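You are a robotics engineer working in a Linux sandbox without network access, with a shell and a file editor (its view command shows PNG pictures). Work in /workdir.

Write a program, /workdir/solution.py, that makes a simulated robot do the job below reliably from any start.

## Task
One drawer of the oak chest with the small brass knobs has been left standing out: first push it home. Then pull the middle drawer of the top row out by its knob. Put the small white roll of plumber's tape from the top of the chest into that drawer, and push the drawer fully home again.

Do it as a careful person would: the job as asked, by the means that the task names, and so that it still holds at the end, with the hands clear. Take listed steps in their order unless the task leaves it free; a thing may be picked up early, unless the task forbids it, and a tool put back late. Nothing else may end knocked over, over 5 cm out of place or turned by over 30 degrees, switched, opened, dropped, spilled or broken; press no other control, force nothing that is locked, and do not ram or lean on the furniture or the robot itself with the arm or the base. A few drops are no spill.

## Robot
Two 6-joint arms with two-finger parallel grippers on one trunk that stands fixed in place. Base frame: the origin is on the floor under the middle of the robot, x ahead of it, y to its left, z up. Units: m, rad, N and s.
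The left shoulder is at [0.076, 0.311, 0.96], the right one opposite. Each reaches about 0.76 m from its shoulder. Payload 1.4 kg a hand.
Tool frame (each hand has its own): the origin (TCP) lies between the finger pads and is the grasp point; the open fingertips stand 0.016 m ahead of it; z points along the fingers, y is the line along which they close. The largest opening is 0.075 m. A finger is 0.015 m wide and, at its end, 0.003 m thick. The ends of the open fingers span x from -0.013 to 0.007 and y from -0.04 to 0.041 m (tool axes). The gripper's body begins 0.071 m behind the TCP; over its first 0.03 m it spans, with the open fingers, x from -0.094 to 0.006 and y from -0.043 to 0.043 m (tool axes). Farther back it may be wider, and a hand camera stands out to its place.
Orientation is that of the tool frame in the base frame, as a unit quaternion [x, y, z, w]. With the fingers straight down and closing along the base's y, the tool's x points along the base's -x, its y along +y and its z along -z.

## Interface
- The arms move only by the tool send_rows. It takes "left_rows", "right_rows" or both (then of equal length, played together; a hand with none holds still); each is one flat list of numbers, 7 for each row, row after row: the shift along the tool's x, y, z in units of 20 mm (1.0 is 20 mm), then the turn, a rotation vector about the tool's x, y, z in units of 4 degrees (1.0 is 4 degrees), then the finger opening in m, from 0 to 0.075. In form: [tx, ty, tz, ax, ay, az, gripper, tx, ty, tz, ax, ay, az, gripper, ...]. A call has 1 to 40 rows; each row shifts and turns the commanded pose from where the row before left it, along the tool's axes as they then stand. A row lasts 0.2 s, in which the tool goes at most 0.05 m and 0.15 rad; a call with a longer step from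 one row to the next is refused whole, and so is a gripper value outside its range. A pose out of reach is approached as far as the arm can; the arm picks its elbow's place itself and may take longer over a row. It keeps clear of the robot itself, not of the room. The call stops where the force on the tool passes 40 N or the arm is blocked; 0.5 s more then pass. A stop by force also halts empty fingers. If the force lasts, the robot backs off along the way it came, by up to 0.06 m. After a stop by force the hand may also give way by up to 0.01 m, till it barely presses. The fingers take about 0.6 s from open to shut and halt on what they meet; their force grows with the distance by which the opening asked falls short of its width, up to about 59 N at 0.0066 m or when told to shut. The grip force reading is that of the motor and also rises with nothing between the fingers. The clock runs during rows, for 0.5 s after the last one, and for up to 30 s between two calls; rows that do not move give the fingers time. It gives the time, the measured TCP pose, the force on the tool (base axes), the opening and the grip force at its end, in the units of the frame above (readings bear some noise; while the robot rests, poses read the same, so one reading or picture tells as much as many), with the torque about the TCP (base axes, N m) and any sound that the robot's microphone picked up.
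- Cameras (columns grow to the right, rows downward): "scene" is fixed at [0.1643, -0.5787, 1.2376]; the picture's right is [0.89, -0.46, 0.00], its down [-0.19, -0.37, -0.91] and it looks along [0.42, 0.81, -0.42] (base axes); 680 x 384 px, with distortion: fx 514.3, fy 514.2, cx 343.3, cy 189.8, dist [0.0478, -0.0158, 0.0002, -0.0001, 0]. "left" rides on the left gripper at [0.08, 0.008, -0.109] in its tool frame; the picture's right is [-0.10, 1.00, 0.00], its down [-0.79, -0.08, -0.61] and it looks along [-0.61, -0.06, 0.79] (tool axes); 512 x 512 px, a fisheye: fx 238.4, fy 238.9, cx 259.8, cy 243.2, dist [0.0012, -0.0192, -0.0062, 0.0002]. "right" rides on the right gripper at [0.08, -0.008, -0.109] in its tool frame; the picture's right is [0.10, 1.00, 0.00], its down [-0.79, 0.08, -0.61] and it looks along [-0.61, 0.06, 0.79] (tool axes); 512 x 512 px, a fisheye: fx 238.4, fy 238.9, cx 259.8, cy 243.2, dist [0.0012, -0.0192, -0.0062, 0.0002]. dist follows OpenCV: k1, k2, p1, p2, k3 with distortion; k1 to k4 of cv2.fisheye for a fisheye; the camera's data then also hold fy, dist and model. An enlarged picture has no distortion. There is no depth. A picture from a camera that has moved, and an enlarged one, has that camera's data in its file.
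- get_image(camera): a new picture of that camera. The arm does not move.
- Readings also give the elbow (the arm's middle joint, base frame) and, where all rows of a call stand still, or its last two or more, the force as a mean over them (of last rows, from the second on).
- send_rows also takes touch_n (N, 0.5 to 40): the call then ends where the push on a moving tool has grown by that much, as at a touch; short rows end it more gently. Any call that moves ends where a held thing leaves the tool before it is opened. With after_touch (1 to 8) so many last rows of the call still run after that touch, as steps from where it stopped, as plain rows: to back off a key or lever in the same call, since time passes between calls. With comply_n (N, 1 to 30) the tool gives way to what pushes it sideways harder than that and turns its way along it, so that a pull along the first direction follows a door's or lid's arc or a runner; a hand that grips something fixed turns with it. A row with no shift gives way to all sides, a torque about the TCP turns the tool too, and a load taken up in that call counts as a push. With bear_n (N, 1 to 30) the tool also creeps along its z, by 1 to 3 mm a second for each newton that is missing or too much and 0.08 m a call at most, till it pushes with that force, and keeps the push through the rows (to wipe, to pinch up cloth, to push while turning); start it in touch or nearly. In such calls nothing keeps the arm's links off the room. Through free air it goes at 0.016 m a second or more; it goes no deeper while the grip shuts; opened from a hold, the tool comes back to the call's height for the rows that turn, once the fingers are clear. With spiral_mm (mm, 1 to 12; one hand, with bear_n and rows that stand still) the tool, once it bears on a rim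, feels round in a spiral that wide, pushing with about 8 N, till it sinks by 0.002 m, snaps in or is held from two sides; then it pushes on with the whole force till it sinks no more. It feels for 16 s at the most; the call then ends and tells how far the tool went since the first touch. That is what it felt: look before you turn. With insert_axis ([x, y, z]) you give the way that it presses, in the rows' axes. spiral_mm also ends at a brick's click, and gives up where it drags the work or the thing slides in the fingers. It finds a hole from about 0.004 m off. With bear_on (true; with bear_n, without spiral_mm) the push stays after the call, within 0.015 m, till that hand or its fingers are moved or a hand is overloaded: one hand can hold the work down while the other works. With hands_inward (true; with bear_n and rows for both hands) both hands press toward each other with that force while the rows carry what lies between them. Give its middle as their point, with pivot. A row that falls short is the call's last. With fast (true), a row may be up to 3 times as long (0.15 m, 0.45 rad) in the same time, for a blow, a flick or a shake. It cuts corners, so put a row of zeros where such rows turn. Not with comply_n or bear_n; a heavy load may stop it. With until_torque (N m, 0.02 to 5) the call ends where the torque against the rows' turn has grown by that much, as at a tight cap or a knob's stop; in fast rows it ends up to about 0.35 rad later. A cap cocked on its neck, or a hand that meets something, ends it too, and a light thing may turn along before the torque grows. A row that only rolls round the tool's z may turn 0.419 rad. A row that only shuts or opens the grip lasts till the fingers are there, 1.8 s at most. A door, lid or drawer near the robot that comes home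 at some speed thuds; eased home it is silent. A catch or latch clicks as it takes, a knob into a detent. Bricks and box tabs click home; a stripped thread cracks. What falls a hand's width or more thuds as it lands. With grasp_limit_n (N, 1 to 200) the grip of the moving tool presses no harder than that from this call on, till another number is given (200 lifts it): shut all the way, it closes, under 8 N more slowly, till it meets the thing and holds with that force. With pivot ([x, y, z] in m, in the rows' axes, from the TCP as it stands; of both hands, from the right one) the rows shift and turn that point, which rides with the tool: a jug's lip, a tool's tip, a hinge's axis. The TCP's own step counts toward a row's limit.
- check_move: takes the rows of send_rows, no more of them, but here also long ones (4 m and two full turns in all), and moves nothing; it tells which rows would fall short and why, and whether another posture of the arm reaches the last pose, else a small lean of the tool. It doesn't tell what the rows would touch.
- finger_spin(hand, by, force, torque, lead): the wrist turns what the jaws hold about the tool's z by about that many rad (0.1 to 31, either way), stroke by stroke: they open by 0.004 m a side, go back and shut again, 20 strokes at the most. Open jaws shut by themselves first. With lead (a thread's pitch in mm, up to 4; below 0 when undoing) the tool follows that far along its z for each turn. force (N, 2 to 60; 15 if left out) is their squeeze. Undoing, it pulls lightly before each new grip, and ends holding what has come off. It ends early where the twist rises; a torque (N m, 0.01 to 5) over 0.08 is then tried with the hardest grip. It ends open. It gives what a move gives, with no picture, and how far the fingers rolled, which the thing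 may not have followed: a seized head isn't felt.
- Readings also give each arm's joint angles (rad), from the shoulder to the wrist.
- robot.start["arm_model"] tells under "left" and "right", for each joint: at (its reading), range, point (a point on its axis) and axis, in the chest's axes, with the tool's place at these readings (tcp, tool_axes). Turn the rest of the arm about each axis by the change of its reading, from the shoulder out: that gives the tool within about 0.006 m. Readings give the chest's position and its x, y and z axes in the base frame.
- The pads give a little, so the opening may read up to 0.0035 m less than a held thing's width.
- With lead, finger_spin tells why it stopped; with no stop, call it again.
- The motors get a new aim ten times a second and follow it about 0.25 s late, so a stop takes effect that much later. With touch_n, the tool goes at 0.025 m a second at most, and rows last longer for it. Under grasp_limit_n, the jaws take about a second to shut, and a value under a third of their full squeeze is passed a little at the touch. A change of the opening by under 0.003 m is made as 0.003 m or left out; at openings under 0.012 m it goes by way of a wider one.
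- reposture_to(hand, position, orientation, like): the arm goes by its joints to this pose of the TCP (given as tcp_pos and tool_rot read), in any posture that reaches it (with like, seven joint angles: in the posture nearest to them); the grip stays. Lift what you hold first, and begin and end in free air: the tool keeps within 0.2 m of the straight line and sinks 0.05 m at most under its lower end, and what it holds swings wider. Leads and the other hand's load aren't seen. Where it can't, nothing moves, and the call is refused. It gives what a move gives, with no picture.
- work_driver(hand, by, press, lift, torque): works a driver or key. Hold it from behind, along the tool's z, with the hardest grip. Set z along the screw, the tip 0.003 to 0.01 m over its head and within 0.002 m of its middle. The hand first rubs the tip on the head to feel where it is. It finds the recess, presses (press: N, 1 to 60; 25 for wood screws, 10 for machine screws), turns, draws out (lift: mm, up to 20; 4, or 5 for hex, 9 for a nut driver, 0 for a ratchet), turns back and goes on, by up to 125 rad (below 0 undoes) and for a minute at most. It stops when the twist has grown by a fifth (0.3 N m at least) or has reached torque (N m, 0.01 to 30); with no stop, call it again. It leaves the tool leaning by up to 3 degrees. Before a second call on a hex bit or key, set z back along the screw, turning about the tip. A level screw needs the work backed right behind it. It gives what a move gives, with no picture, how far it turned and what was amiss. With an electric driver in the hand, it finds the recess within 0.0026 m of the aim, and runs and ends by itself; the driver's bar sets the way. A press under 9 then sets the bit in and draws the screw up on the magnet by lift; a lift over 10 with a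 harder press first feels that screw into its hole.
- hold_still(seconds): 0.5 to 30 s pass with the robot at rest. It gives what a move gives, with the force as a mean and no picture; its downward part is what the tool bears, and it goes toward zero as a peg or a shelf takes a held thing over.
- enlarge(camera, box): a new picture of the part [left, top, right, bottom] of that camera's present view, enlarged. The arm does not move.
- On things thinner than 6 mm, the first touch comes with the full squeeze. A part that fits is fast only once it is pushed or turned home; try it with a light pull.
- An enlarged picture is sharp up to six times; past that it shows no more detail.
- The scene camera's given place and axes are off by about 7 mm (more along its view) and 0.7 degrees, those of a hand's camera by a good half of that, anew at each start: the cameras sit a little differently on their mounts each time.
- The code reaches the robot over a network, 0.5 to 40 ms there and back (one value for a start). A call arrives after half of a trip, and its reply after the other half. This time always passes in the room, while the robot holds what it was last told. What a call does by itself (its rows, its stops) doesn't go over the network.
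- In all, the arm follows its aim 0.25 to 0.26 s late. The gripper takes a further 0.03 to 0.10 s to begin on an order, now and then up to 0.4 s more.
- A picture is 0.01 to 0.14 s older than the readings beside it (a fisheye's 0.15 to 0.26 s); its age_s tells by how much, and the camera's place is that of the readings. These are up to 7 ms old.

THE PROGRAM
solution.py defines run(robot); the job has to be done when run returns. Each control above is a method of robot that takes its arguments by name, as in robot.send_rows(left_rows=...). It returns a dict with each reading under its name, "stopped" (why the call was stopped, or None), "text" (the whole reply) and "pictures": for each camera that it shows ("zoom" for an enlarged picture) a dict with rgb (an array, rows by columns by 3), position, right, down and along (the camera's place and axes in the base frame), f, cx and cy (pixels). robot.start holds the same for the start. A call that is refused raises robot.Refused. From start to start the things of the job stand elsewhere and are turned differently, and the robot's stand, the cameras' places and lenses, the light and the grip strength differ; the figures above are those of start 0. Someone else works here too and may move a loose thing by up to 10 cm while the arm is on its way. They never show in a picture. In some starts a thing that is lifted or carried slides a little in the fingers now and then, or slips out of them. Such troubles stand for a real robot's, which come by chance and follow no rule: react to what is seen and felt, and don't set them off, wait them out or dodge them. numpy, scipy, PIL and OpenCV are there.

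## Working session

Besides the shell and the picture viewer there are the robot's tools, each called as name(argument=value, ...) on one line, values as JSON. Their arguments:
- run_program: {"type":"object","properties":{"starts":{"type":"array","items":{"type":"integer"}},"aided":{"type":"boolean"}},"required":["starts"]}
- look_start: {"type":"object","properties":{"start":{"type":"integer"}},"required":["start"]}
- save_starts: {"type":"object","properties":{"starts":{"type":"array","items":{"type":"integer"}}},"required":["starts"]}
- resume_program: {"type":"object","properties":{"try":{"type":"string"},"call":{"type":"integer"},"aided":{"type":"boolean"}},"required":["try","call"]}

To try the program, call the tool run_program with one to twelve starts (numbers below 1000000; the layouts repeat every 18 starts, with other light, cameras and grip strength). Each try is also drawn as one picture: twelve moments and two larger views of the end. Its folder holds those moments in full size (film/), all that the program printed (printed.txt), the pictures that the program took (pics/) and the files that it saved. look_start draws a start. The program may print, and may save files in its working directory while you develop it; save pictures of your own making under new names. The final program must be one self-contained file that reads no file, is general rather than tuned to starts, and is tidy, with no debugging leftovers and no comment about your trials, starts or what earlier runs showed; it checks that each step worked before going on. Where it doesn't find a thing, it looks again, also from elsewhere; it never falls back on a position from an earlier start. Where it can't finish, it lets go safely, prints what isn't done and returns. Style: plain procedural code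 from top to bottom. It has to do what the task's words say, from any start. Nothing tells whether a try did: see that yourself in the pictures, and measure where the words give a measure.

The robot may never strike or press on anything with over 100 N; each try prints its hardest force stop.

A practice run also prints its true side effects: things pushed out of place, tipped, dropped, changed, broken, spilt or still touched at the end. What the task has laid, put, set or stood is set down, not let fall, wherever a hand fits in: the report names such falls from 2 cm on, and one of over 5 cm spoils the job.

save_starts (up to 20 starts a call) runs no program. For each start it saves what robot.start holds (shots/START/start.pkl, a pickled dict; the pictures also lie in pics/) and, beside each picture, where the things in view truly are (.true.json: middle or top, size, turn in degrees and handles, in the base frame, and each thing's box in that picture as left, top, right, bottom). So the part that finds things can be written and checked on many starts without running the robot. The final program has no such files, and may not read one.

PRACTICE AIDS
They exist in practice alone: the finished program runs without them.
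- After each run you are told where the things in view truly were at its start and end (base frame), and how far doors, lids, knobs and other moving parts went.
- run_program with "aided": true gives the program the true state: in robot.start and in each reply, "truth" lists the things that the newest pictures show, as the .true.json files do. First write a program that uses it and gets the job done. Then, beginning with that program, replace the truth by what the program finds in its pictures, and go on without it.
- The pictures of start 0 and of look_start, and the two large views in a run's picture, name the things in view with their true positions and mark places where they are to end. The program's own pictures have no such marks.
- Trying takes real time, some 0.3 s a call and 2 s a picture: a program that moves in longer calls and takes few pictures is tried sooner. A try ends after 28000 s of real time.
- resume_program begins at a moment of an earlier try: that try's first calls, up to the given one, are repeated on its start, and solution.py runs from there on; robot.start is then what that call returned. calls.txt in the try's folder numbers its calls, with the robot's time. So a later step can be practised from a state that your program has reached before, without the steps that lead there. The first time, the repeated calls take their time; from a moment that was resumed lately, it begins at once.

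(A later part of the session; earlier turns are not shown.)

```bash
cd /workdir && wc -l src/*.py dev/*.py dev/*.sh && cat dev/build.sh dev/dbg.sh && cat src/a_head.py src/b_geom.py
```

```text
    62 src/a_head.py
   103 src/b_geom.py
   161 src/c_chest.py
    80 src/d_things.py
   207 src/e_plan.py
   147 src/f_move.py
   151 src/g_drawers.py
   184 src/h_tape.py
    64 dev/debug.py
    36 dev/det1.py
    45 dev/kin0.py
    40 dev/lib0.py
    11 dev/mk.py
    18 dev/probe.py
  1095 dev/sol.py
    16 dev/t1.py
    38 dev/t10.py
    28 dev/t11.py
    19 dev/t12.py
    17 dev/t13.py
    17 dev/t14.py
    13 dev/t15.py
    22 dev/t16.py
    13 dev/t17.py
    27 dev/t2.py
    28 dev/t3.py
    17 dev/t4.py
    32 dev/t5.py
    26 dev/t6.py
    24 dev/t7.py
    14 dev/t8.py
    26 dev/t9.py
     1 dev/build.sh
     1 dev/dbg.sh
  2783 total
cd /workdir; cat src/[a-z]_*.py > dev/sol.py
cd /workdir; sh dev/build.sh; cat dev/sol.py dev/debug.py > solution.py
"""Shut the open drawer of the oak chest, then put the roll of tape away in the middle top drawer.

The hands' cameras place each hand against the grid of drawer labels. Every reach is chosen among
many hand poses by how well a model of the arm clears a model of the chest and of the robot.
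"""
import itertools

import cv2
import numpy as np
from scipy.ndimage import map_coordinates
from scipy.sparse.csgraph import dijkstra
from scipy.spatial.transform import Rotation

X, Y, Z = np.eye(3)
HANDS = ("left", "right")
OPEN, KNOB_OPENING, TAPE_OPENING = 0.075, 0.05, 0.06
TAPE_GRIP = 25
HOVER = 0.035

# The chest's frame: the origin is on the floor under the face of the middle column of drawers,
# x runs into the chest, y to the left as seen from the front, z up.
COLUMN_PITCH, ROW_PITCH = 0.217, 0.11
DRAWERS = [(row, column) for row in range(6) for column in (1, 0, -1)]
MIDDLE = DRAWERS.index((0, 0))
DRAWER_AT = np.array([[0.0, column * COLUMN_PITCH, -row * ROW_PITCH] for row, column in DRAWERS])
LABEL_Z, LABEL_HALF = 0.806, (0.0425, 0.011)
KNOB, KNOB_WIDTH = np.array([-0.024, 0.0, 0.768]), 0.024
TRAVEL, WIDE_OPEN = 0.2, 0.19
FLOOR_Z, TOP_Z = 0.736, 0.86
TOP_FRONT, TOP_BACK, TOP_HALF_WIDTH = 0.007, 0.295, 0.337
TAPE_RADIUS, HOLE_RADIUS, TAPE_HEIGHT = 0.026, 0.019, 0.013

# Boxes, each as its lowest and highest corner.
FURNITURE = np.array([
    [[0.014, -0.33, 0.0], [0.3, 0.33, 0.725]],                          # the case under the top row
    [[0.014, 0.1, 0.725], [0.3, 0.33, 0.842]],                          # and beside the middle drawer
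    [[0.014, -0.33, 0.725], [0.3, -0.1, 0.842]],
    [[-0.03, -0.33, 0.0], [0.014, 0.33, 0.6]],                          # the lower drawers' knobs
    [[TOP_FRONT, -TOP_HALF_WIDTH, 0.835], [0.3, TOP_HALF_WIDTH, TOP_Z]],
    [[TOP_BACK, -2.0, 0.0], [1.0, 2.0, 0.9]],                           # the bench behind it
    [[0.31, -0.45, 0.9], [0.4, 2.0, 1.03]]])                            # and its back board
DRAWER_FRONT = np.array([
    [[0.0, -0.105, 0.725], [0.016, 0.105, 0.832]],
    [[-0.03, -0.012, 0.756], [0.0, 0.012, 0.78]]])                      # the knob
DRAWER_BODY = np.array([
    [[0.014, 0.094, 0.73], [0.26, 0.1, 0.818]],
    [[0.014, -0.1, 0.73], [0.26, -0.094, 0.818]],
    [[0.014, -0.1, 0.73], [0.02, 0.1, 0.818]],
    [[0.02, -0.1, 0.73], [0.06, 0.1, 0.767]]])                          # fittings that the front hides
STAND = np.array([                                                      # the robot's own, in its base frame
    [[-0.1, -0.43, 0.8], [0.168, 0.43, 0.865]],
    [[-0.07, -0.07, 0.0], [0.07, 0.07, 0.8]],
    [[-0.065, -0.025, 0.86], [-0.015, 0.025, 1.9]]])

ARM_BASE = {"left": np.array([0.06, 0.3, 0.96]), "right": np.array([0.06, -0.3, 0.96])}
SHOULDER_OFFSET, UPPER_ARM, FOREARM, FOREARM_BEND, WRIST_LINK = 0.02, 0.264, 0.2523, 0.24, 0.0736
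WRIST_IN_TOOL = np.array([-0.044, 0.0, -0.1665])
FINGERTIP = np.array([0.0, 0.0, 0.016])
FINGER_CORNER = np.array([0.007, 0.0, 0.016])                           # the lowest point of a tilted hand
FINGER_FRONT = np.array([-0.006, 0.0, 0.016])                          # and its foremost
FINGER_OUTLINE = np.array([[0.007, 0.012, -0.021], [0.007, 0.0074, -0.011], [0.007, 0.0022, 0.016],
                           FINGER_CORNER, [-0.005, 0.0, 0.016], [-0.03, 0.0, -0.016]])


# ---------------------------------------------------------------- geometry and cameras

def turn(vector):
    return cv2.Rodrigues(np.asarray(vector, float))[0]


def turn_vector(matrix):
    return Rotation.from_matrix(matrix).as_rotvec()


def pose(axes, position):
    result = np.eye(4)
    result[:3, :3], result[:3, 3] = axes, position
    return result


def shifted(frame, shift):
    return pose(frame[:3, :3], frame[:3, 3] + shift)


def carry(frame, points):
    """Points given in a frame, seen from the frame's parent."""
    return np.asarray(points) @ frame[:3, :3].T + frame[:3, 3]


def local(frame, points):
    return (np.asarray(points) - frame[:3, 3]) @ frame[:3, :3]


def unit(vectors):
    return vectors / (np.linalg.norm(vectors, axis=-1, keepdims=True) + 1e-12)


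def camera_pose(picture):
    axes = np.column_stack([picture["right"], picture["down"], picture["along"]])
    return pose(Rotation.from_matrix(axes).as_matrix(), picture["position"])


def lens_factor(picture, square):
    """Radial distortion, as a function of the squared angle (fisheye) or squared radius."""
    model, k = picture.get("model"), picture.get("dist")
    if model == "fisheye":
        return 1 + square * (k[0] + square * (k[1] + square * (k[2] + square * k[3])))
    if k is not None:
        square = np.minimum(square, 1.5)
        return 1 + square * (k[0] + square * (k[1] + square * k[4]))
    return np.ones_like(square)


def project(picture, camera, points):
    seen = local(camera, points)
    radius = np.hypot(seen[..., 0], seen[..., 1]) + 1e-12
    angle = np.minimum(np.arctan2(radius, seen[..., 2]), 1.5)
    spread = angle if picture.get("model") == "fisheye" else np.tan(angle)
    scale = spread * lens_factor(picture, spread ** 2) / radius
    focal = np.array([picture["f"], picture.get("fy", picture["f"])])
    return seen[..., :2] * scale[..., None] * focal + [picture["cx"], picture["cy"]]


def rays(picture, pixels):
    """Unit directions of pixels, in the camera's axes."""
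    focal = np.array([picture["f"], picture.get("fy", picture["f"])])
    flat = (np.asarray(pixels, float) - [picture["cx"], picture["cy"]]) / focal
    spread = radius = np.linalg.norm(flat, axis=-1, keepdims=True)
    for _ in range(10):
        spread = radius / lens_factor(picture, np.minimum(spread ** 2, 2.2))
    angle = spread if picture.get("model") == "fisheye" else np.arctan(spread)
    return np.concatenate([unit(flat) * np.sin(angle), np.cos(angle)], axis=-1)


def sample(image, pixels):
    return map_coordinates(image, [pixels[..., 1], pixels[..., 0]], order=1, cval=0.0)


def in_view(picture, pixels, margin=3):
    height, width = picture["rgb"].shape[:2]
    inside = np.all((pixels > margin) & (pixels < [width - 1 - margin, height - 1 - margin]), axis=-1)
    if picture.get("model") == "fisheye":
        inside &= np.linalg.norm(pixels - [picture["cx"], picture["cy"]], axis=-1) < width / 2 - 2 - margin
    return inside


def robust_fit(misfit, prior, count, scale, rounds=4):
    """Gauss-Newton from zero; misfits much over the scale count little, the prior's always count."""
    values = np.zeros(count)
    for _ in range(rounds):
        errors = misfit(values)
        weights = 1 / (scale * np.sqrt(1 + (errors / scale) ** 2))
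        here = np.r_[errors * weights, prior(values)]
        slopes = np.column_stack([(np.r_[misfit(values + step) * weights, prior(values + step)] - here) / 1e-5
                                  for step in 1e-5 * np.eye(count)])
        values = values - np.linalg.lstsq(slopes, here, rcond=None)[0]
    return values


def nudged(frame, values):
    return pose(turn(values[3:6]) @ frame[:3, :3], frame[:3, 3] + values[:3])


def pose_miss(frame, expected, spread):
    return np.r_[frame[:3, 3] - expected[:3, 3], turn_vector(frame[:3, :3] @ expected[:3, :3].T)] / spread
```

```bash
cd /workdir && cat src/c_chest.py src/d_things.py
```

```text
# ---------------------------------------------------------------- seeing the chest

def prepare(picture):
    """Adds the colour maps that the searches use."""
    red, green, blue = np.moveaxis(cv2.GaussianBlur(picture["rgb"].astype(np.float32), (0, 0), 0.7), 2, 0)
    wood = (red - blue > 0.3 * red + 3) & (red > 0.98 * green) & (green > blue)
    return dict(picture, red=red, green=green, blue=blue, wood=wood.astype(np.float32), white=blue - 0.7 * red)


def white_spots(picture):
    """Middles of the pale patches that have wood all round them."""
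    wood, blue = picture["wood"], picture["blue"]
    nearby = cv2.GaussianBlur(wood, (0, 0), 8)
    wood_blue = cv2.GaussianBlur(blue * wood, (0, 0), 8) / (nearby + 1e-4)
    pale = ((blue > 1.5 * wood_blue + 12) & (nearby > 0.005)).astype(np.uint8)
    pale = cv2.morphologyEx(pale, cv2.MORPH_CLOSE, np.ones((3, 3), np.uint8))
    count, numbers, boxes, _ = cv2.connectedComponentsWithStats(pale)
    spots = []
    for number in range(1, count):
        left, top, width, height, area = boxes[number]
        if not 12 <= area <= 12000:
            continue
        window = np.s_[max(top - 4, 0):top + height + 4, max(left - 4, 0):left + width + 4]
        patch = (numbers[window] == number).astype(np.uint8)
        cv2.fillConvexPoly(patch, cv2.convexHull(cv2.findNonZero(patch)), 1)
        rim = cv2.dilate(patch, np.ones((7, 7), np.uint8)) > cv2.dilate(patch, np.ones((3, 3), np.uint8))
        if rim.any() and wood[window][rim].mean() > 0.8:
            rows, columns = np.nonzero(patch)
            spots.append([columns.mean() + window[1].start, rows.mean() + window[0].start, len(rows)])
    spots.sort(key=lambda spot: -spot[2])
    return np.array(spots[:40]).reshape(-1, 3)[:, :2]


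def label_middles(out):
    return DRAWER_AT + LABEL_Z * Z - np.outer(out, X)


def label_outline():
    """Points on a label's edge, from its middle, and the inward direction at each."""
    half_y, half_z = LABEL_HALF
    points = [[0, along * half_y, side * half_z] for side in (1, -1) for along in (-0.8, -0.4, 0.4, 0.8)]
    points += [[0, side * half_y, along * half_z] for side in (1, -1) for along in (-0.5, 0, 0.5)]
    return np.array(points), np.array([-Z] * 4 + [Z] * 4 + [-Y] * 3 + [Y] * 3)


def find_edges(picture, camera, points, inward, along, reach):
    """Looks across each edge point for the step from wood to white: its pixel, normal and strength."""
    pixels = project(picture, camera, points)
    tangent = unit(project(picture, camera, points + 1e-4 * along) - pixels)
    normals = tangent[..., ::-1] * [1, -1]
    normals *= np.sign(np.sum(normals * (project(picture, camera, points + 1e-4 * inward) - pixels), -1))[..., None]
    steps = np.arange(-reach - 1.5, reach + 1.6, 0.5)
    profile = sample(picture["white"], pixels[..., None, :] + steps[:, None] * normals[..., None, :])
    rise = profile[..., 4:] - profile[..., :-4]
    best = rise[..., 1:-1].argmax(-1)[..., None] + 1
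    before, peak, after = (np.take_along_axis(rise, best + k, -1)[..., 0] for k in (-1, 0, 1))
    offset = steps[2:-2][best[..., 0]] + 0.25 * np.clip((after - before) / (2 * peak - before - after + 1e-6), -1, 1)
    edges = pixels + offset[..., None] * normals
    good = in_view(picture, edges) & (peak >= before) & (peak >= after)
    good &= sample(picture["wood"], edges - 2.5 * normals) > 0.5
    good &= sample(picture["blue"], edges + 1.5 * normals) > sample(picture["blue"], edges - 2 * normals) + 10
    return edges, normals, np.where(good, peak, 0.0)


def label_edges(picture, camera, out, reach):
    outline, inward = label_outline()
    points = label_middles(out)[:, None] + outline
    edges, normals, strength = find_edges(picture, camera, points, inward, np.cross(inward, X), reach)
    return edges, normals, strength > 8, np.sum((edges - project(picture, camera, points)) * normals, -1)


def label_support(picture, camera, out):
    """For each drawer, the share of its label's outline that the picture shows in the expected place."""
    _, _, found, offset = label_edges(picture, camera, out, 2.5)
    return np.mean(found & (np.abs(offset) < 1.3), axis=1)


def match_spots(directions, camera, out, gate):
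    """Pairs labels with spots that lie within the gate (rad) of them; also scores the pairing."""
    apart = np.linalg.norm(unit(local(camera, label_middles(out)))[:, None] - directions, axis=2)
    nearest = apart.argmin(1)
    labels = np.flatnonzero((apart.min(1) < gate) & (apart.argmin(0)[nearest] == np.arange(len(DRAWERS))))
    return labels, nearest[labels], np.sum(1 - 0.5 * apart.min(1)[labels] / gate)


def fit_spots(directions, camera, out, expected, spread):
    for gate in (0.04, 0.03, 0.02):
        labels, spots, _ = match_spots(directions, camera, out, gate)
        middles = label_middles(out)[labels]
        camera = nudged(camera, robust_fit(
            lambda v: (unit(local(nudged(camera, v), middles)) - directions[spots]).ravel(),
            lambda v: pose_miss(nudged(camera, v), expected, spread), 6, 0.005, rounds=3))
    return camera


def fit_labels(picture, camera, out, expected, spread, loose=None):
    """Refines the camera's pose on the labels' edges, and how far the loose drawer stands out."""
    outline, _ = label_outline()
    sliding = np.arange(len(DRAWERS)) == loose
    for reach in (4, 2.5, 2.5):
        edges, normals, found, _ = label_edges(picture, camera, out, reach)
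        found &= found.mean(1, keepdims=True) > 0.4

        def misfit(v):
            points = label_middles(out + v[6] * sliding)[:, None] + outline
            return np.sum((project(picture, nudged(camera, v), points[found]) - edges[found]) * normals[found], -1) + v[7]

        values = robust_fit(misfit, lambda v: np.r_[pose_miss(nudged(camera, v), expected, spread),
                                                    v[6] / 0.01, v[7] / 0.3], 8, 0.5)
        camera, out = nudged(camera, values), out + values[6] * sliding
    return camera, out


def guess_cameras(directions, read):
    """Camera poses in the chest's frame, from three spots taken as neighbouring labels."""
    level = directions @ read[:3, :3].T
    usable = np.flatnonzero(directions[:, 2] > 0.3)
    flat = directions[:, :2] / directions[:, 2:]
    for a in usable:
        apart = np.linalg.norm(level - level[a], axis=1)
        sideways = level @ unit(np.cross(Z, level[a]))
        order = [i for i in usable[np.argsort(apart[usable])] if i != a]
        below = [i for i in order if level[i, 2] < level[a, 2] and abs(sideways[i]) < 0.35 * apart[i]][:2]
        beside = [i for i in order if abs(sideways[i]) > 0.08][:7]
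        for b, c in itertools.product(below, beside):
            corners = np.array([0 * Z, -ROW_PITCH * Z, np.sign(sideways[c]) * COLUMN_PITCH * Y])
            _, turns, shifts = cv2.solveP3P(corners, flat[[a, b, c]], np.eye(3), None, cv2.SOLVEPNP_AP3P)
            for vector, shift in zip(turns, shifts):
                if not np.isfinite(vector).all() or not np.isfinite(shift).all():
                    continue
                camera = np.linalg.inv(pose(turn(vector), shift.ravel()))
                row = np.round((camera[2, 3] + LABEL_Z - read[2, 3]) / ROW_PITCH)
                if 0 <= row <= 4 and camera[0, 3] < 0 and camera[2, :3] @ read[2, :3] > np.cos(0.2):
                    for column in (-1, 0, 1):
                        yield shifted(camera, [0, column * COLUMN_PITCH, LABEL_Z - row * ROW_PITCH])


def find_chest(picture):
    """The camera's pose in the chest's frame and its score, from a picture that shows all three columns."""
    read, shut = camera_pose(picture), np.zeros(len(DRAWERS))
    directions = rays(picture, white_spots(picture))
    guesses = sorted(guess_cameras(directions, read), key=lambda c: -match_spots(directions, c, shut, 0.03)[2])
    best, tried = (None, 0.0), []
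    for camera in guesses[:60]:
        if len(tried) == 10 or any(np.linalg.norm(camera[:3, 3] - place) < 0.03 for place in tried):
            continue
        tried.append(camera[:3, 3])
        yaw = turn_vector(camera[:3, :3] @ read[:3, :3].T)[2]
        expected = pose(turn(yaw * Z) @ read[:3, :3], [camera[0, 3], camera[1, 3], read[2, 3]])
        spread = np.array([1, 1, 0.008, 0.05, 0.05, 1])
        camera = fit_spots(directions, camera, shut, expected, spread)
        camera, _ = fit_labels(picture, camera, shut, expected, spread)
        support = label_support(picture, camera, shut)
        clear = (support > 0.55).reshape(6, 3)
        upright = abs(camera[2, 3] - read[2, 3]) < 0.035 and camera[2, :3] @ read[2, :3] > np.cos(0.17)
        score = support[support > 0.55].sum()
        if upright and clear.any(0).all() and clear.sum() >= 7 and score > best[1]:
            best = camera, score
    return best


def find_standing_out(picture, camera, out, drawer):
    """How far the picture shows this drawer's label standing out, and how clearly."""
    outline, inward = label_outline()
    travels = np.arange(-0.004, TRAVEL + 0.01, 0.001)
    middles = DRAWER_AT[drawer] + LABEL_Z * Z - np.outer(travels, X)
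    points = middles[:, None] + outline
    edges, normals, strength = find_edges(picture, camera, points, inward, np.cross(inward, X), 2.5)
    offset = np.abs(np.sum((edges - project(picture, camera, points)) * normals, -1))
    support = np.mean((strength > 8) * np.clip(1.3 - 0.7 * offset, 0, 1), axis=1)
    others = (label_support(picture, camera, out) > 0.55) & (np.arange(len(DRAWERS)) != drawer)
    apart = project(picture, camera, middles)[:, None] - project(picture, camera, label_middles(out)[others])
    support[(np.linalg.norm(apart, axis=2) < 6).any(1)] = 0
    return travels[support.argmax()], support.max()


# ---------------------------------------------------------------- seeing the fingers and the tape

def best_shift(score, steps):
    """The shift in space with the highest score, from ever finer grids (step, steps to each side)."""
    best = np.zeros(3)
    for step, count in steps:
        shifts = best + np.column_stack(grid(*[np.arange(-count, count + 1) * step] * 3))
        scores = score(shifts)
        best = shifts[scores.argmax()]
    return best, scores.max()


def outline_contrast(picture, image, camera, points, along, shifts):
    """For each shift of an outline, how much the image rises across it, from -1 to 1."""
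    normals = unit(project(picture, camera, points + 1e-4 * along) - project(picture, camera, points))[:, ::-1] * [-1, 1]
    pixels = project(picture, camera, points + shifts[:, None])
    return np.tanh(sample(image, pixels + normals) - sample(image, pixels - normals)).mean(1)


def find_mount(picture, tool, opening):
    """The camera's true pose in the tool's frame, from the outline of the dark fingers."""
    camera = np.linalg.inv(tool) @ camera_pose(picture)
    points, along = [], []
    for side in (1, -1):
        corners = (FINGER_OUTLINE + opening / 2 * Y) * [1, side, 1]
        for a, b, count in zip(corners[:-1], corners[1:], (3, 7, 2, 4, 7)):
            points += list(np.linspace(a, b, count + 2)[1:-1])
            along += [side * unit(b - a)] * count
    shift, _ = best_shift(lambda shifts: outline_contrast(picture, picture["red"] / 40, camera, np.array(points),
                                                          np.array(along), shifts), [(0.0012, 11), (0.0003, 6)])
    return shifted(camera, -shift)


def ring_contrast(picture, camera, places):
    """For each place of the tape's foot, how much whiter its rim is than its hole and its surroundings."""
    round_ = circle(12)
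    near = (round_ @ (camera[:3, 3] - places).T).T[..., None] > 0
    tops = places[:, None] + TAPE_HEIGHT * Z
    rim, hole, outside = (project(picture, camera, points) for points in (
        tops + (TAPE_RADIUS + HOLE_RADIUS) / 2 * round_, tops + 0.5 * HOLE_RADIUS * round_,
        tops + 1.35 * TAPE_RADIUS * round_ - near * TAPE_HEIGHT * Z))
    white = picture["blue"] - 0.4 * picture["red"]
    rise = sample(white, rim) - np.maximum(sample(white, hole), sample(white, outside))
    return np.mean(np.tanh(rise / 25) * in_view(picture, outside), axis=1)


def search_tape(picture, camera, low, high):
    """The likeliest place of the tape's foot on a level patch, and how clearly it shows there."""
    places = np.column_stack(grid(np.arange(low[0], high[0], 0.003), np.arange(low[1], high[1], 0.003), low[2]))
    scores = ring_contrast(picture, camera, places)
    return places[scores.argmax()], scores.max()


def fit_tape(picture, camera, place):
    """Refines the tape's place in all three directions on its edges, which gives its distance by its size."""
    round_ = circle(32)
    near = (round_ @ (camera[:3, 3] - place) > TAPE_RADIUS)[:, None]
    points = place + TAPE_HEIGHT * Z + np.vstack([TAPE_RADIUS * round_ - near * TAPE_HEIGHT * Z, HOLE_RADIUS * round_])
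    along = np.vstack([np.cross(round_, Z), np.cross(Z, round_)])
    pale = 8 * picture["blue"] / (picture["red"] + 10)
    shift, score = best_shift(lambda shifts: outline_contrast(picture, pale, camera, points, along, shifts)
                              - (shifts[:, 2] / 0.03) ** 2, [(0.001, 7), (0.0003, 5)])
    return place + shift, score
```

```bash
cd /workdir && cat src/e_plan.py src/f_move.py
```

```text
# ---------------------------------------------------------------- the arm's model

def grid(*ranges):
    return [values.ravel() for values in np.meshgrid(*ranges, indexing="ij")]


def attitudes(heading, tilt, roll=0.0, lean=0.0):
    """Tool axes (degrees): fingers down, rolled, tilted forward, leant sideways, turned to a heading."""
    angles = np.column_stack(np.broadcast_arrays(heading, lean, -np.asarray(tilt), -np.asarray(roll)))
    return Rotation.from_euler("ZXY", angles[:, :3], degrees=True).as_matrix() \
        @ Rotation.from_euler("z", angles[:, 3:], degrees=True).as_matrix() @ np.diag([-1.0, 1.0, -1.0])


def poses(axes, places, tool_point=(0, 0, 0)):
    """Tool poses with these axes that bring a point of the tool to these places."""
    result = np.tile(np.eye(4), (len(axes), 1, 1))
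    result[:, :3, :3], result[:, :3, 3] = axes, places - axes @ np.asarray(tool_point, float)
    return result


def line(start, end, step=0.01, turn_step=0.05):
    """Evenly spaced poses from one pose to another, without the first."""
    shift, vector = end[:3, 3] - start[:3, 3], turn_vector(start[:3, :3].T @ end[:3, :3])
    count = max(1, int(np.ceil(max(np.linalg.norm(shift) / step, np.linalg.norm(vector) / turn_step) - 1e-6)))
    parts = np.arange(1, count + 1)[:, None] / count
    return poses(start[:3, :3] @ Rotation.from_rotvec(parts * vector).as_matrix(), start[:3, 3] + parts * shift)


def chain(*balls):
    """Balls (x, y, z, radius) strung closely enough to stand for a bar through the given ones."""
    result = [np.array(balls[:1], float)]
    for a, b in zip(np.array(balls[:-1]), np.array(balls[1:])):
        count = int(np.ceil(np.linalg.norm((b - a)[:3]) / max(0.013, min(a[3], b[3]))))
        result.append(np.linspace(a, b, count + 1)[1:])
    return np.vstack(result)


def hand_balls(hand, opening):
    side = 0.008 if hand == "left" else -0.008
    balls = [chain([-0.044, 0, -0.1, 0.03], [-0.044, 0, -0.18, 0.03]),
             chain([-0.01, 0, -0.123, 0.005], [0.068, side, -0.121, 0.005]), [[0.085, side, -0.118, 0.016]]]
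    for sign in (1, -1):
        edge = [(-0.086, -0.062, 0.009), (-0.05, -0.04, 0.006), (-0.025, -0.008, 0.003), (-0.006, 0.014, 0.002),
                (0.005, 0.014, 0.002), (0.002, -0.015, 0.005), (-0.003, -0.052, 0.011), (-0.003, -0.065, 0.011)]
        balls.append(chain(*[[x, sign * (opening / 2 + radius), z, radius] for x, z, radius in edge]))
        balls.append(np.linspace([-0.003, sign * 0.034, -0.079, 0.011], [-0.085, sign * 0.034, -0.079, 0.011], 5))
    return np.vstack(balls + [[[-0.003, 0, -0.077, 0.011], [-0.085, 0, -0.08, 0.012]]])


def circle(count):
    angles = np.linspace(0, 2 * np.pi, count, endpoint=False)
    return np.column_stack([np.cos(angles), np.sin(angles), 0 * angles])


def tape_balls(tape):
    if tape is None:
        return np.empty((0, 4))
    return np.column_stack([carry(tape, HOLE_RADIUS * circle(8)), [0.008] * 8])


def arm_posture(hand, tools):
    """For tool poses in the base frame: the joints' least distance from their ends (rad), their places and axes."""
    axes, base = tools[:, :3, :3], ARM_BASE[hand]
    wrist = tools[:, :3, 3] + axes @ WRIST_IN_TOOL
    outward = unit((wrist - base) * [1, 1, 0])
    across = np.cross(Z, outward)
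    swing = np.sum(axes[:, :, 2] * across, 1)
    link = unit(axes[:, :, 2] - swing[:, None] * across)
    hinge = np.cross(across, link)
    roll = np.arccos(np.clip(np.sum(hinge * axes[:, :, 0], 1), -1, 1))
    shoulder, joint = base + SHOULDER_OFFSET * outward, wrist - WRIST_LINK * link
    ahead, above = np.sum((joint - shoulder) * outward, 1), joint[:, 2] - base[2]
    cosine = (ahead ** 2 + above ** 2 - UPPER_ARM ** 2 - FOREARM ** 2) / (2 * UPPER_ARM * FOREARM)
    bend = np.arccos(np.clip(cosine, -1, 1))
    lift = np.arctan2(ahead, above) - np.arctan2(FOREARM * np.sin(bend), UPPER_ARM + FOREARM * np.cos(bend))
    pitch = np.pi - np.arctan2(np.sum(link * outward, 1), -link[:, 2]) - lift - bend - FOREARM_BEND
    slack = np.min([np.where(cosine < 1, 0.5 * (bend - 0.2), 0.9 - cosine), 2.8 - bend, 2.05 - lift, 1.2 + lift,
                    1.535 - np.abs(pitch), 1.25 - np.abs(np.arcsin(np.clip(swing, -1, 1))), 2.055 - roll,
                    1.7 - np.abs(np.arctan2(outward[:, 1], outward[:, 0])),
                    5 * (np.sum((wrist - base) * outward, 1) - 0.1)], axis=0)
    elbow = shoulder + UPPER_ARM * (np.sin(lift)[:, None] * outward + np.cos(lift)[:, None] * Z)
    return slack, np.stack(np.broadcast_arrays(base, shoulder, elbow, joint, wrist, wrist), 1), \
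        np.stack(np.broadcast_arrays(Z, across, across, across, hinge, axes[:, :, 2]), 1)


def arm_balls(places, axes):
    _, shoulder, elbow, joint, wrist, _ = places.transpose(1, 0, 2)
    return np.concatenate([np.linspace(shoulder, elbow, 7)[2:-1], np.linspace(elbow, joint, 7),
                           [(joint + wrist) / 2, wrist - 0.06 * axes[:, 4]]]).transpose(1, 0, 2)


def box_gaps(points, boxes):
    gaps = np.full(points.shape[:-1], np.inf)
    for low, high in boxes:
        x, y, z = (np.maximum(low[k] - points[..., k], points[..., k] - high[k]) for k in range(3))
        outside = np.sqrt(np.maximum(x, 0) ** 2 + np.maximum(y, 0) ** 2 + np.maximum(z, 0) ** 2)
        gaps = np.minimum(gaps, outside + np.minimum(np.maximum(np.maximum(x, y), z), 0))
    return gaps


def read_tool(job, hand):
    reading = job["reading"]
    return pose(Rotation.from_quat(reading[hand + "_tool_rot"]).as_matrix(), reading[hand + "_tcp_pos"])


def tool_now(job, hand):
    """Where the tool truly is in the chest's frame, as far as the last look tells."""
    return np.linalg.inv(job["chest"]) @ read_tool(job, hand) @ job[hand]["error"]


def other(hand):
    return HANDS[1 - HANDS.index(hand)]


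def with_out(job, drawer, out):
    return dict(job, out=np.where(np.arange(len(DRAWERS)) == drawer, out, job["out"]))


def chest_boxes(job):
    boxes = [FURNITURE]
    for drawer, out in enumerate(job["out"]):
        if drawer < 6 or out > 0.01:
            boxes.append(DRAWER_FRONT + DRAWER_AT[drawer] - out * X)
        if out > 0.01:
            boxes.append(DRAWER_BODY + DRAWER_AT[drawer] - out * X)
    return np.concatenate(boxes)


def robot_boxes(job, hand):
    """The stand, and a box each round the other hand and its arm."""
    tool = read_tool(job, other(hand))
    parts = carry(tool, hand_balls(other(hand), OPEN)[:, :3]), arm_balls(*arm_posture(other(hand), tool[None])[1:])[0]
    return np.concatenate([STAND, [[points.min(0) - 0.035, points.max(0) + 0.035] for points in parts]])


def clearance(job, hand, tools, opening, touching=False):
    """For tool poses in the chest's frame: the least gap to anything (m) and the joints' slack (rad).

    With touching, the fingers' ends may come right up to things."""
    reads = job["chest"] @ tools @ np.linalg.inv(job[hand]["error"])
    slack, places, axes = arm_posture(hand, reads)
    gaps, valid = np.full(len(tools), -1.0), slack > -0.1
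    arm, balls = arm_balls(places[valid], axes[valid]), np.vstack([hand_balls(hand, opening), tape_balls(job[hand]["load"])])
    radii = np.r_[balls[:, 3] - touching * 0.02 * np.clip((balls[:, 2] + 0.035) / 0.05, 0, 1), [0.036] * arm.shape[1]]
    truly, as_read = (balls[:, :3] @ frames[valid, :3, :3].transpose(0, 2, 1) + frames[valid, None, :3, 3]
                      for frames in (tools, reads))
    near = np.minimum(box_gaps(np.hstack([truly, local(job["chest"], arm)]), chest_boxes(job)),
                      box_gaps(np.hstack([as_read, arm]), robot_boxes(job, hand)))
    gaps[valid] = (near - radii).min(1, initial=1.0)
    return gaps, slack


def ease(hand, stages, opening, touching=True):
    """How well each of many moves goes, up to about 1; under 0 it does not go.

    A stage is a state of the job, with the tool's pose in that state for each of the moves."""
    gaps, slack = np.ones((2, len(stages[0][1])))
    for job, tools in stages:
        going = (gaps > 0) & (slack > 0)
        more_gaps, more_slack = clearance(job, hand, tools[going], opening, touching)
        gaps[going], slack[going] = np.minimum(gaps[going], more_gaps), np.minimum(slack[going], more_slack)
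    room, play = np.minimum((gaps - 0.002) / 0.018, 1), np.minimum((slack - 0.02) / 0.15, 1)
    return np.minimum(room, play) * (0.8 + 0.2 * np.clip(np.maximum(room, play), 0, 1))


def pose_distance(first, second):
    """All distances between two sets of poses; a turn counts by the arc of a point 0.12 m out."""
    cosine = (np.einsum("aij,bij->ab", first[:, :3, :3], second[:, :3, :3]) - 1) / 2
    return np.hypot(np.linalg.norm(first[:, None, :3, 3] - second[:, :3, 3], axis=2),
                    0.12 * np.arccos(np.clip(cosine, -1, 1)))


def find_route(job, hand, goal, opening):
    """Poses to go through to the goal, well clear of everything except near the route's two ends."""
    ends = np.array([tool_now(job, hand), goal])
    end_gaps, end_slack = clearance(job, hand, ends, opening)

    def free(tools):
        gaps, slack = clearance(job, hand, tools, opening)
        away = pose_distance(tools, ends)
        return (gaps > (end_gaps - 0.003 + 0.12 * away).min(1, initial=margin)) \
            & (slack > (end_slack - 0.02 + 0.2 * away).min(1, initial=2 * margin))

    random = np.random.default_rng(0)
    straight = np.concatenate([ends, ends, line(*ends, 0.05, 0.3)])
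    for margin in (0.03, 0.025, 0.02):
        scatter = random.normal(size=(800, 6)) * random.uniform(0.1, 1, (800, 1)) * np.repeat([0.12, 0.45], 3)
        nodes = np.array([nudged(straight[k % len(straight)], values) for k, values in enumerate(scatter)])
        nodes = np.concatenate([ends, nodes[free(nodes)][:100]])
        costs, cleared = pose_distance(nodes, nodes) + 0.04, set()
        for _ in range(600):
            lengths, before = dijkstra(costs, indices=0, return_predecessors=True)
            if np.isinf(lengths[1]):
                break
            route = [1]
            while route[0] != 0:
                route.insert(0, before[route[0]])
            for a, b in zip(route[:-1], route[1:]):
                if (a, b) not in cleared and not free(line(nodes[a], nodes[b])).all():
                    costs[a, b] = costs[b, a] = np.inf
                    break
                cleared.add((a, b))
            else:
                return nodes[route[1:]]
    raise RuntimeError(f"the {hand} arm has no clear way")


# ---------------------------------------------------------------- knowing where the hands are

def error_slopes(hand, tool):
    """How a tool shifts and turns with a usual offset of each joint, of the arm's base and of the tool itself."""
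    _, places, axes = (values[0] for values in arm_posture(hand, tool[None]))
    slopes = np.block([[np.cross(axes, tool[:3, 3] - places).T, np.eye(3), tool[:3, :3]], [axes.T, np.zeros((3, 6))]])
    return slopes * np.repeat([0.012, 0.025, 0.08, 0.003, 0.002], [3, 2, 1, 3, 3])


def register(job):
    """Fits the chest's place and the arms' offsets to all looks so far; those from near the present pose count most."""
    unknowns = {"left": np.s_[3:15], "right": np.s_[15:27]}
    for _ in range(2):
        slopes, misses = [np.diag([1e-3] * 3 + [1] * 24)], [np.zeros(27)]
        for hand, read, seen in job["looks"]:
            truly, slope = job["chest"] @ seen, np.zeros((6, 27))
            slope[:3, :3], slope[5, 2] = -np.column_stack([X, Y, np.cross(Z, (truly - job["chest"])[:3, 3])]), -1
            slope[:, unknowns[hand]] = error_slopes(hand, read)
            away = pose_distance(read[None], read_tool(job, hand)[None]).item()
            spread = min(0.0004 + 0.02 * away, 0.002) * np.repeat([1, 4], 3)
            slopes.append(slope / spread[:, None])
            misses.append(pose_miss(truly, read, spread))
        values = np.linalg.lstsq(np.vstack(slopes), np.concatenate(misses), rcond=None)[0]
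        job["chest"] = nudged(job["chest"], np.r_[values[:2], 0, 0, 0, values[2]])
    for hand in HANDS:
        read = read_tool(job, hand)
        job[hand]["error"] = np.linalg.inv(read) @ nudged(read, error_slopes(hand, read) @ values[unknowns[hand]])


def place_camera(job, hand, picture, loose=None):
    """The pose of a hand's camera in the chest's frame; the labels that it shows correct the hand's place."""
    expected, spread = tool_now(job, hand) @ job[hand]["mount"], np.repeat([0.003, 0.01], 3)
    out = job["out"] if loose is None else with_out(job, loose, -10.0)["out"]
    found, _ = find_chest(picture)
    guesses = [expected, fit_spots(rays(picture, white_spots(picture)), expected, out, expected, spread), found]
    best, most = expected, 0.0
    for guess in guesses:
        if guess is not None and np.linalg.norm((guess - expected)[:3, 3]) < 0.04:
            camera, _ = fit_labels(picture, guess, out, expected, spread)
            support = label_support(picture, camera, out)
            if support[support > 0.6].sum() > most:
                best, most = camera, support[support > 0.6].sum()
    if most > 0.85:
        job["looks"].append((hand, read_tool(job, hand), best @ np.linalg.inv(job[hand]["mount"])))
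        register(job)
    return best


def take_picture(job, hand):
    return prepare(job["robot"].get_image(camera=hand)["pictures"][hand])


def look(job, hand, loose=None):
    picture = take_picture(job, hand)
    return picture, place_camera(job, hand, picture, loose)


# ---------------------------------------------------------------- moving

def send(job, hand, rows, **options):
    """Plays rows and lets the arm come to rest. Tells whether they all ran."""
    rows = [[*row, job[hand]["opening"]] for row in [*rows, [0] * 6, [0] * 6]]
    for first in range(0, len(rows), 40):
        flat = [float(value) for row in rows[first:first + 40] for value in row]
        job["reading"] = job["robot"].send_rows(**{hand + "_rows": flat}, **options)
        register(job)
        if job["reading"]["stopped"]:
            return False
    return True


def width(job, hand):
    return job["reading"][hand + "_gripper_width"]


def set_fingers(job, hand, opening, force=200):
    job[hand]["opening"] = opening
    send(job, hand, [[0] * 6] * 3, grasp_limit_n=force)


def move(job, hand, goals, speed):
    """Goes straight from pose to pose, by the steps that would lead there from the tool's present place."""
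    here, error, rows = tool_now(job, hand), job[hand]["error"], []
    for goal in goals:
        for tool in line(here, goal, 0.2 * speed, min(1.5 * speed, 0.12)):
            step = error @ np.linalg.inv(here) @ tool @ np.linalg.inv(error)
            rows.append([*step[:3, 3] / 0.02, *np.degrees(turn_vector(step[:3, :3])) / 4])
            here = tool
    return send(job, hand, rows)


def settle(job, hand, goal, speed=0.05, within=0.002):
    """Goes straight to a pose and makes up for what the soft joints leave undone."""
    for _ in range(4):
        if pose_distance(tool_now(job, hand)[None], goal[None]) < within or not move(job, hand, [goal], speed):
            break


def travel(job, hand, goal, speed=0.15):
    """Goes to a pose in free air, round whatever is in the way."""
    for _ in range(3):
        move(job, hand, find_route(job, hand, goal, width(job, hand)), speed)
        if pose_distance(tool_now(job, hand)[None], goal[None]) < 0.03:
            return settle(job, hand, goal, within=0.005)
    raise RuntimeError(f"the {hand} arm is held up")


def park(job, hand):
    """Brings an idle hand back in front of its shoulder."""
    side = np.sign(ARM_BASE[hand][1])
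    rest = poses(attitudes([30 * side], 15), ARM_BASE[hand] + [0.22, 0.17 * side, 0.07])
    if pose_distance(read_tool(job, hand)[None], rest) > 0.1:
        travel(job, hand, np.linalg.inv(job["chest"]) @ rest[0] @ job[hand]["error"])


def use(job, hand):
    """Gives one hand the room in front of the chest."""
    park(job, other(hand))
    job["busy"] = hand


def standoff(job, hand, tool, opening, distance):
    """A pose in free air from which a straight move leads to this pose at a drawer."""
    rise, side = np.radians(grid(np.arange(0, 106, 15), [0, -30, 30]))
    ways = np.column_stack([-np.cos(rise) * np.cos(side), np.sin(side), np.sin(rise) * np.cos(side)])
    merit = -0.002 * (rise + np.abs(side))
    for part in (0.25, 0.5, 0.75, 1):
        gaps, slack = clearance(job, hand, np.array([shifted(tool, part * distance * way) for way in ways]), opening)
        merit += np.minimum(np.minimum(gaps, 0.3 * slack), 0.03)
    return shifted(tool, distance * ways[merit.argmax()])


def views(job, hand, target, loose=None):
    """Pictures of a place, each with its camera's pose: from where the hand is, then from other sides."""
    yield look(job, hand, loose)
    heading, tilt, distance = grid(np.arange(-70, 71, 10), np.arange(0, 51, 5), np.arange(0.24, 0.41, 0.04))
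    axes = attitudes(heading, tilt)
    tools = poses(axes, target - distance[:, None] * (axes @ [-0.3, 0, 0.95]), job[hand]["mount"][:3, 3])
    for wanted_heading, wanted_tilt in ((0, 30), (30, 20), (-30, 10)):
        gaps, slack = clearance(job, hand, tools, OPEN)
        free = np.flatnonzero((gaps > 0.045) & (slack > 0.1) & (tools[:, 2, 3] > TOP_Z + 0.05))
        if len(free):
            cost = np.abs(heading - wanted_heading) + 2 * np.abs(tilt - wanted_tilt) + 100 * np.abs(distance - 0.32)
            travel(job, hand, tools[free[cost[free].argmin()]])
            yield look(job, hand, loose)
```

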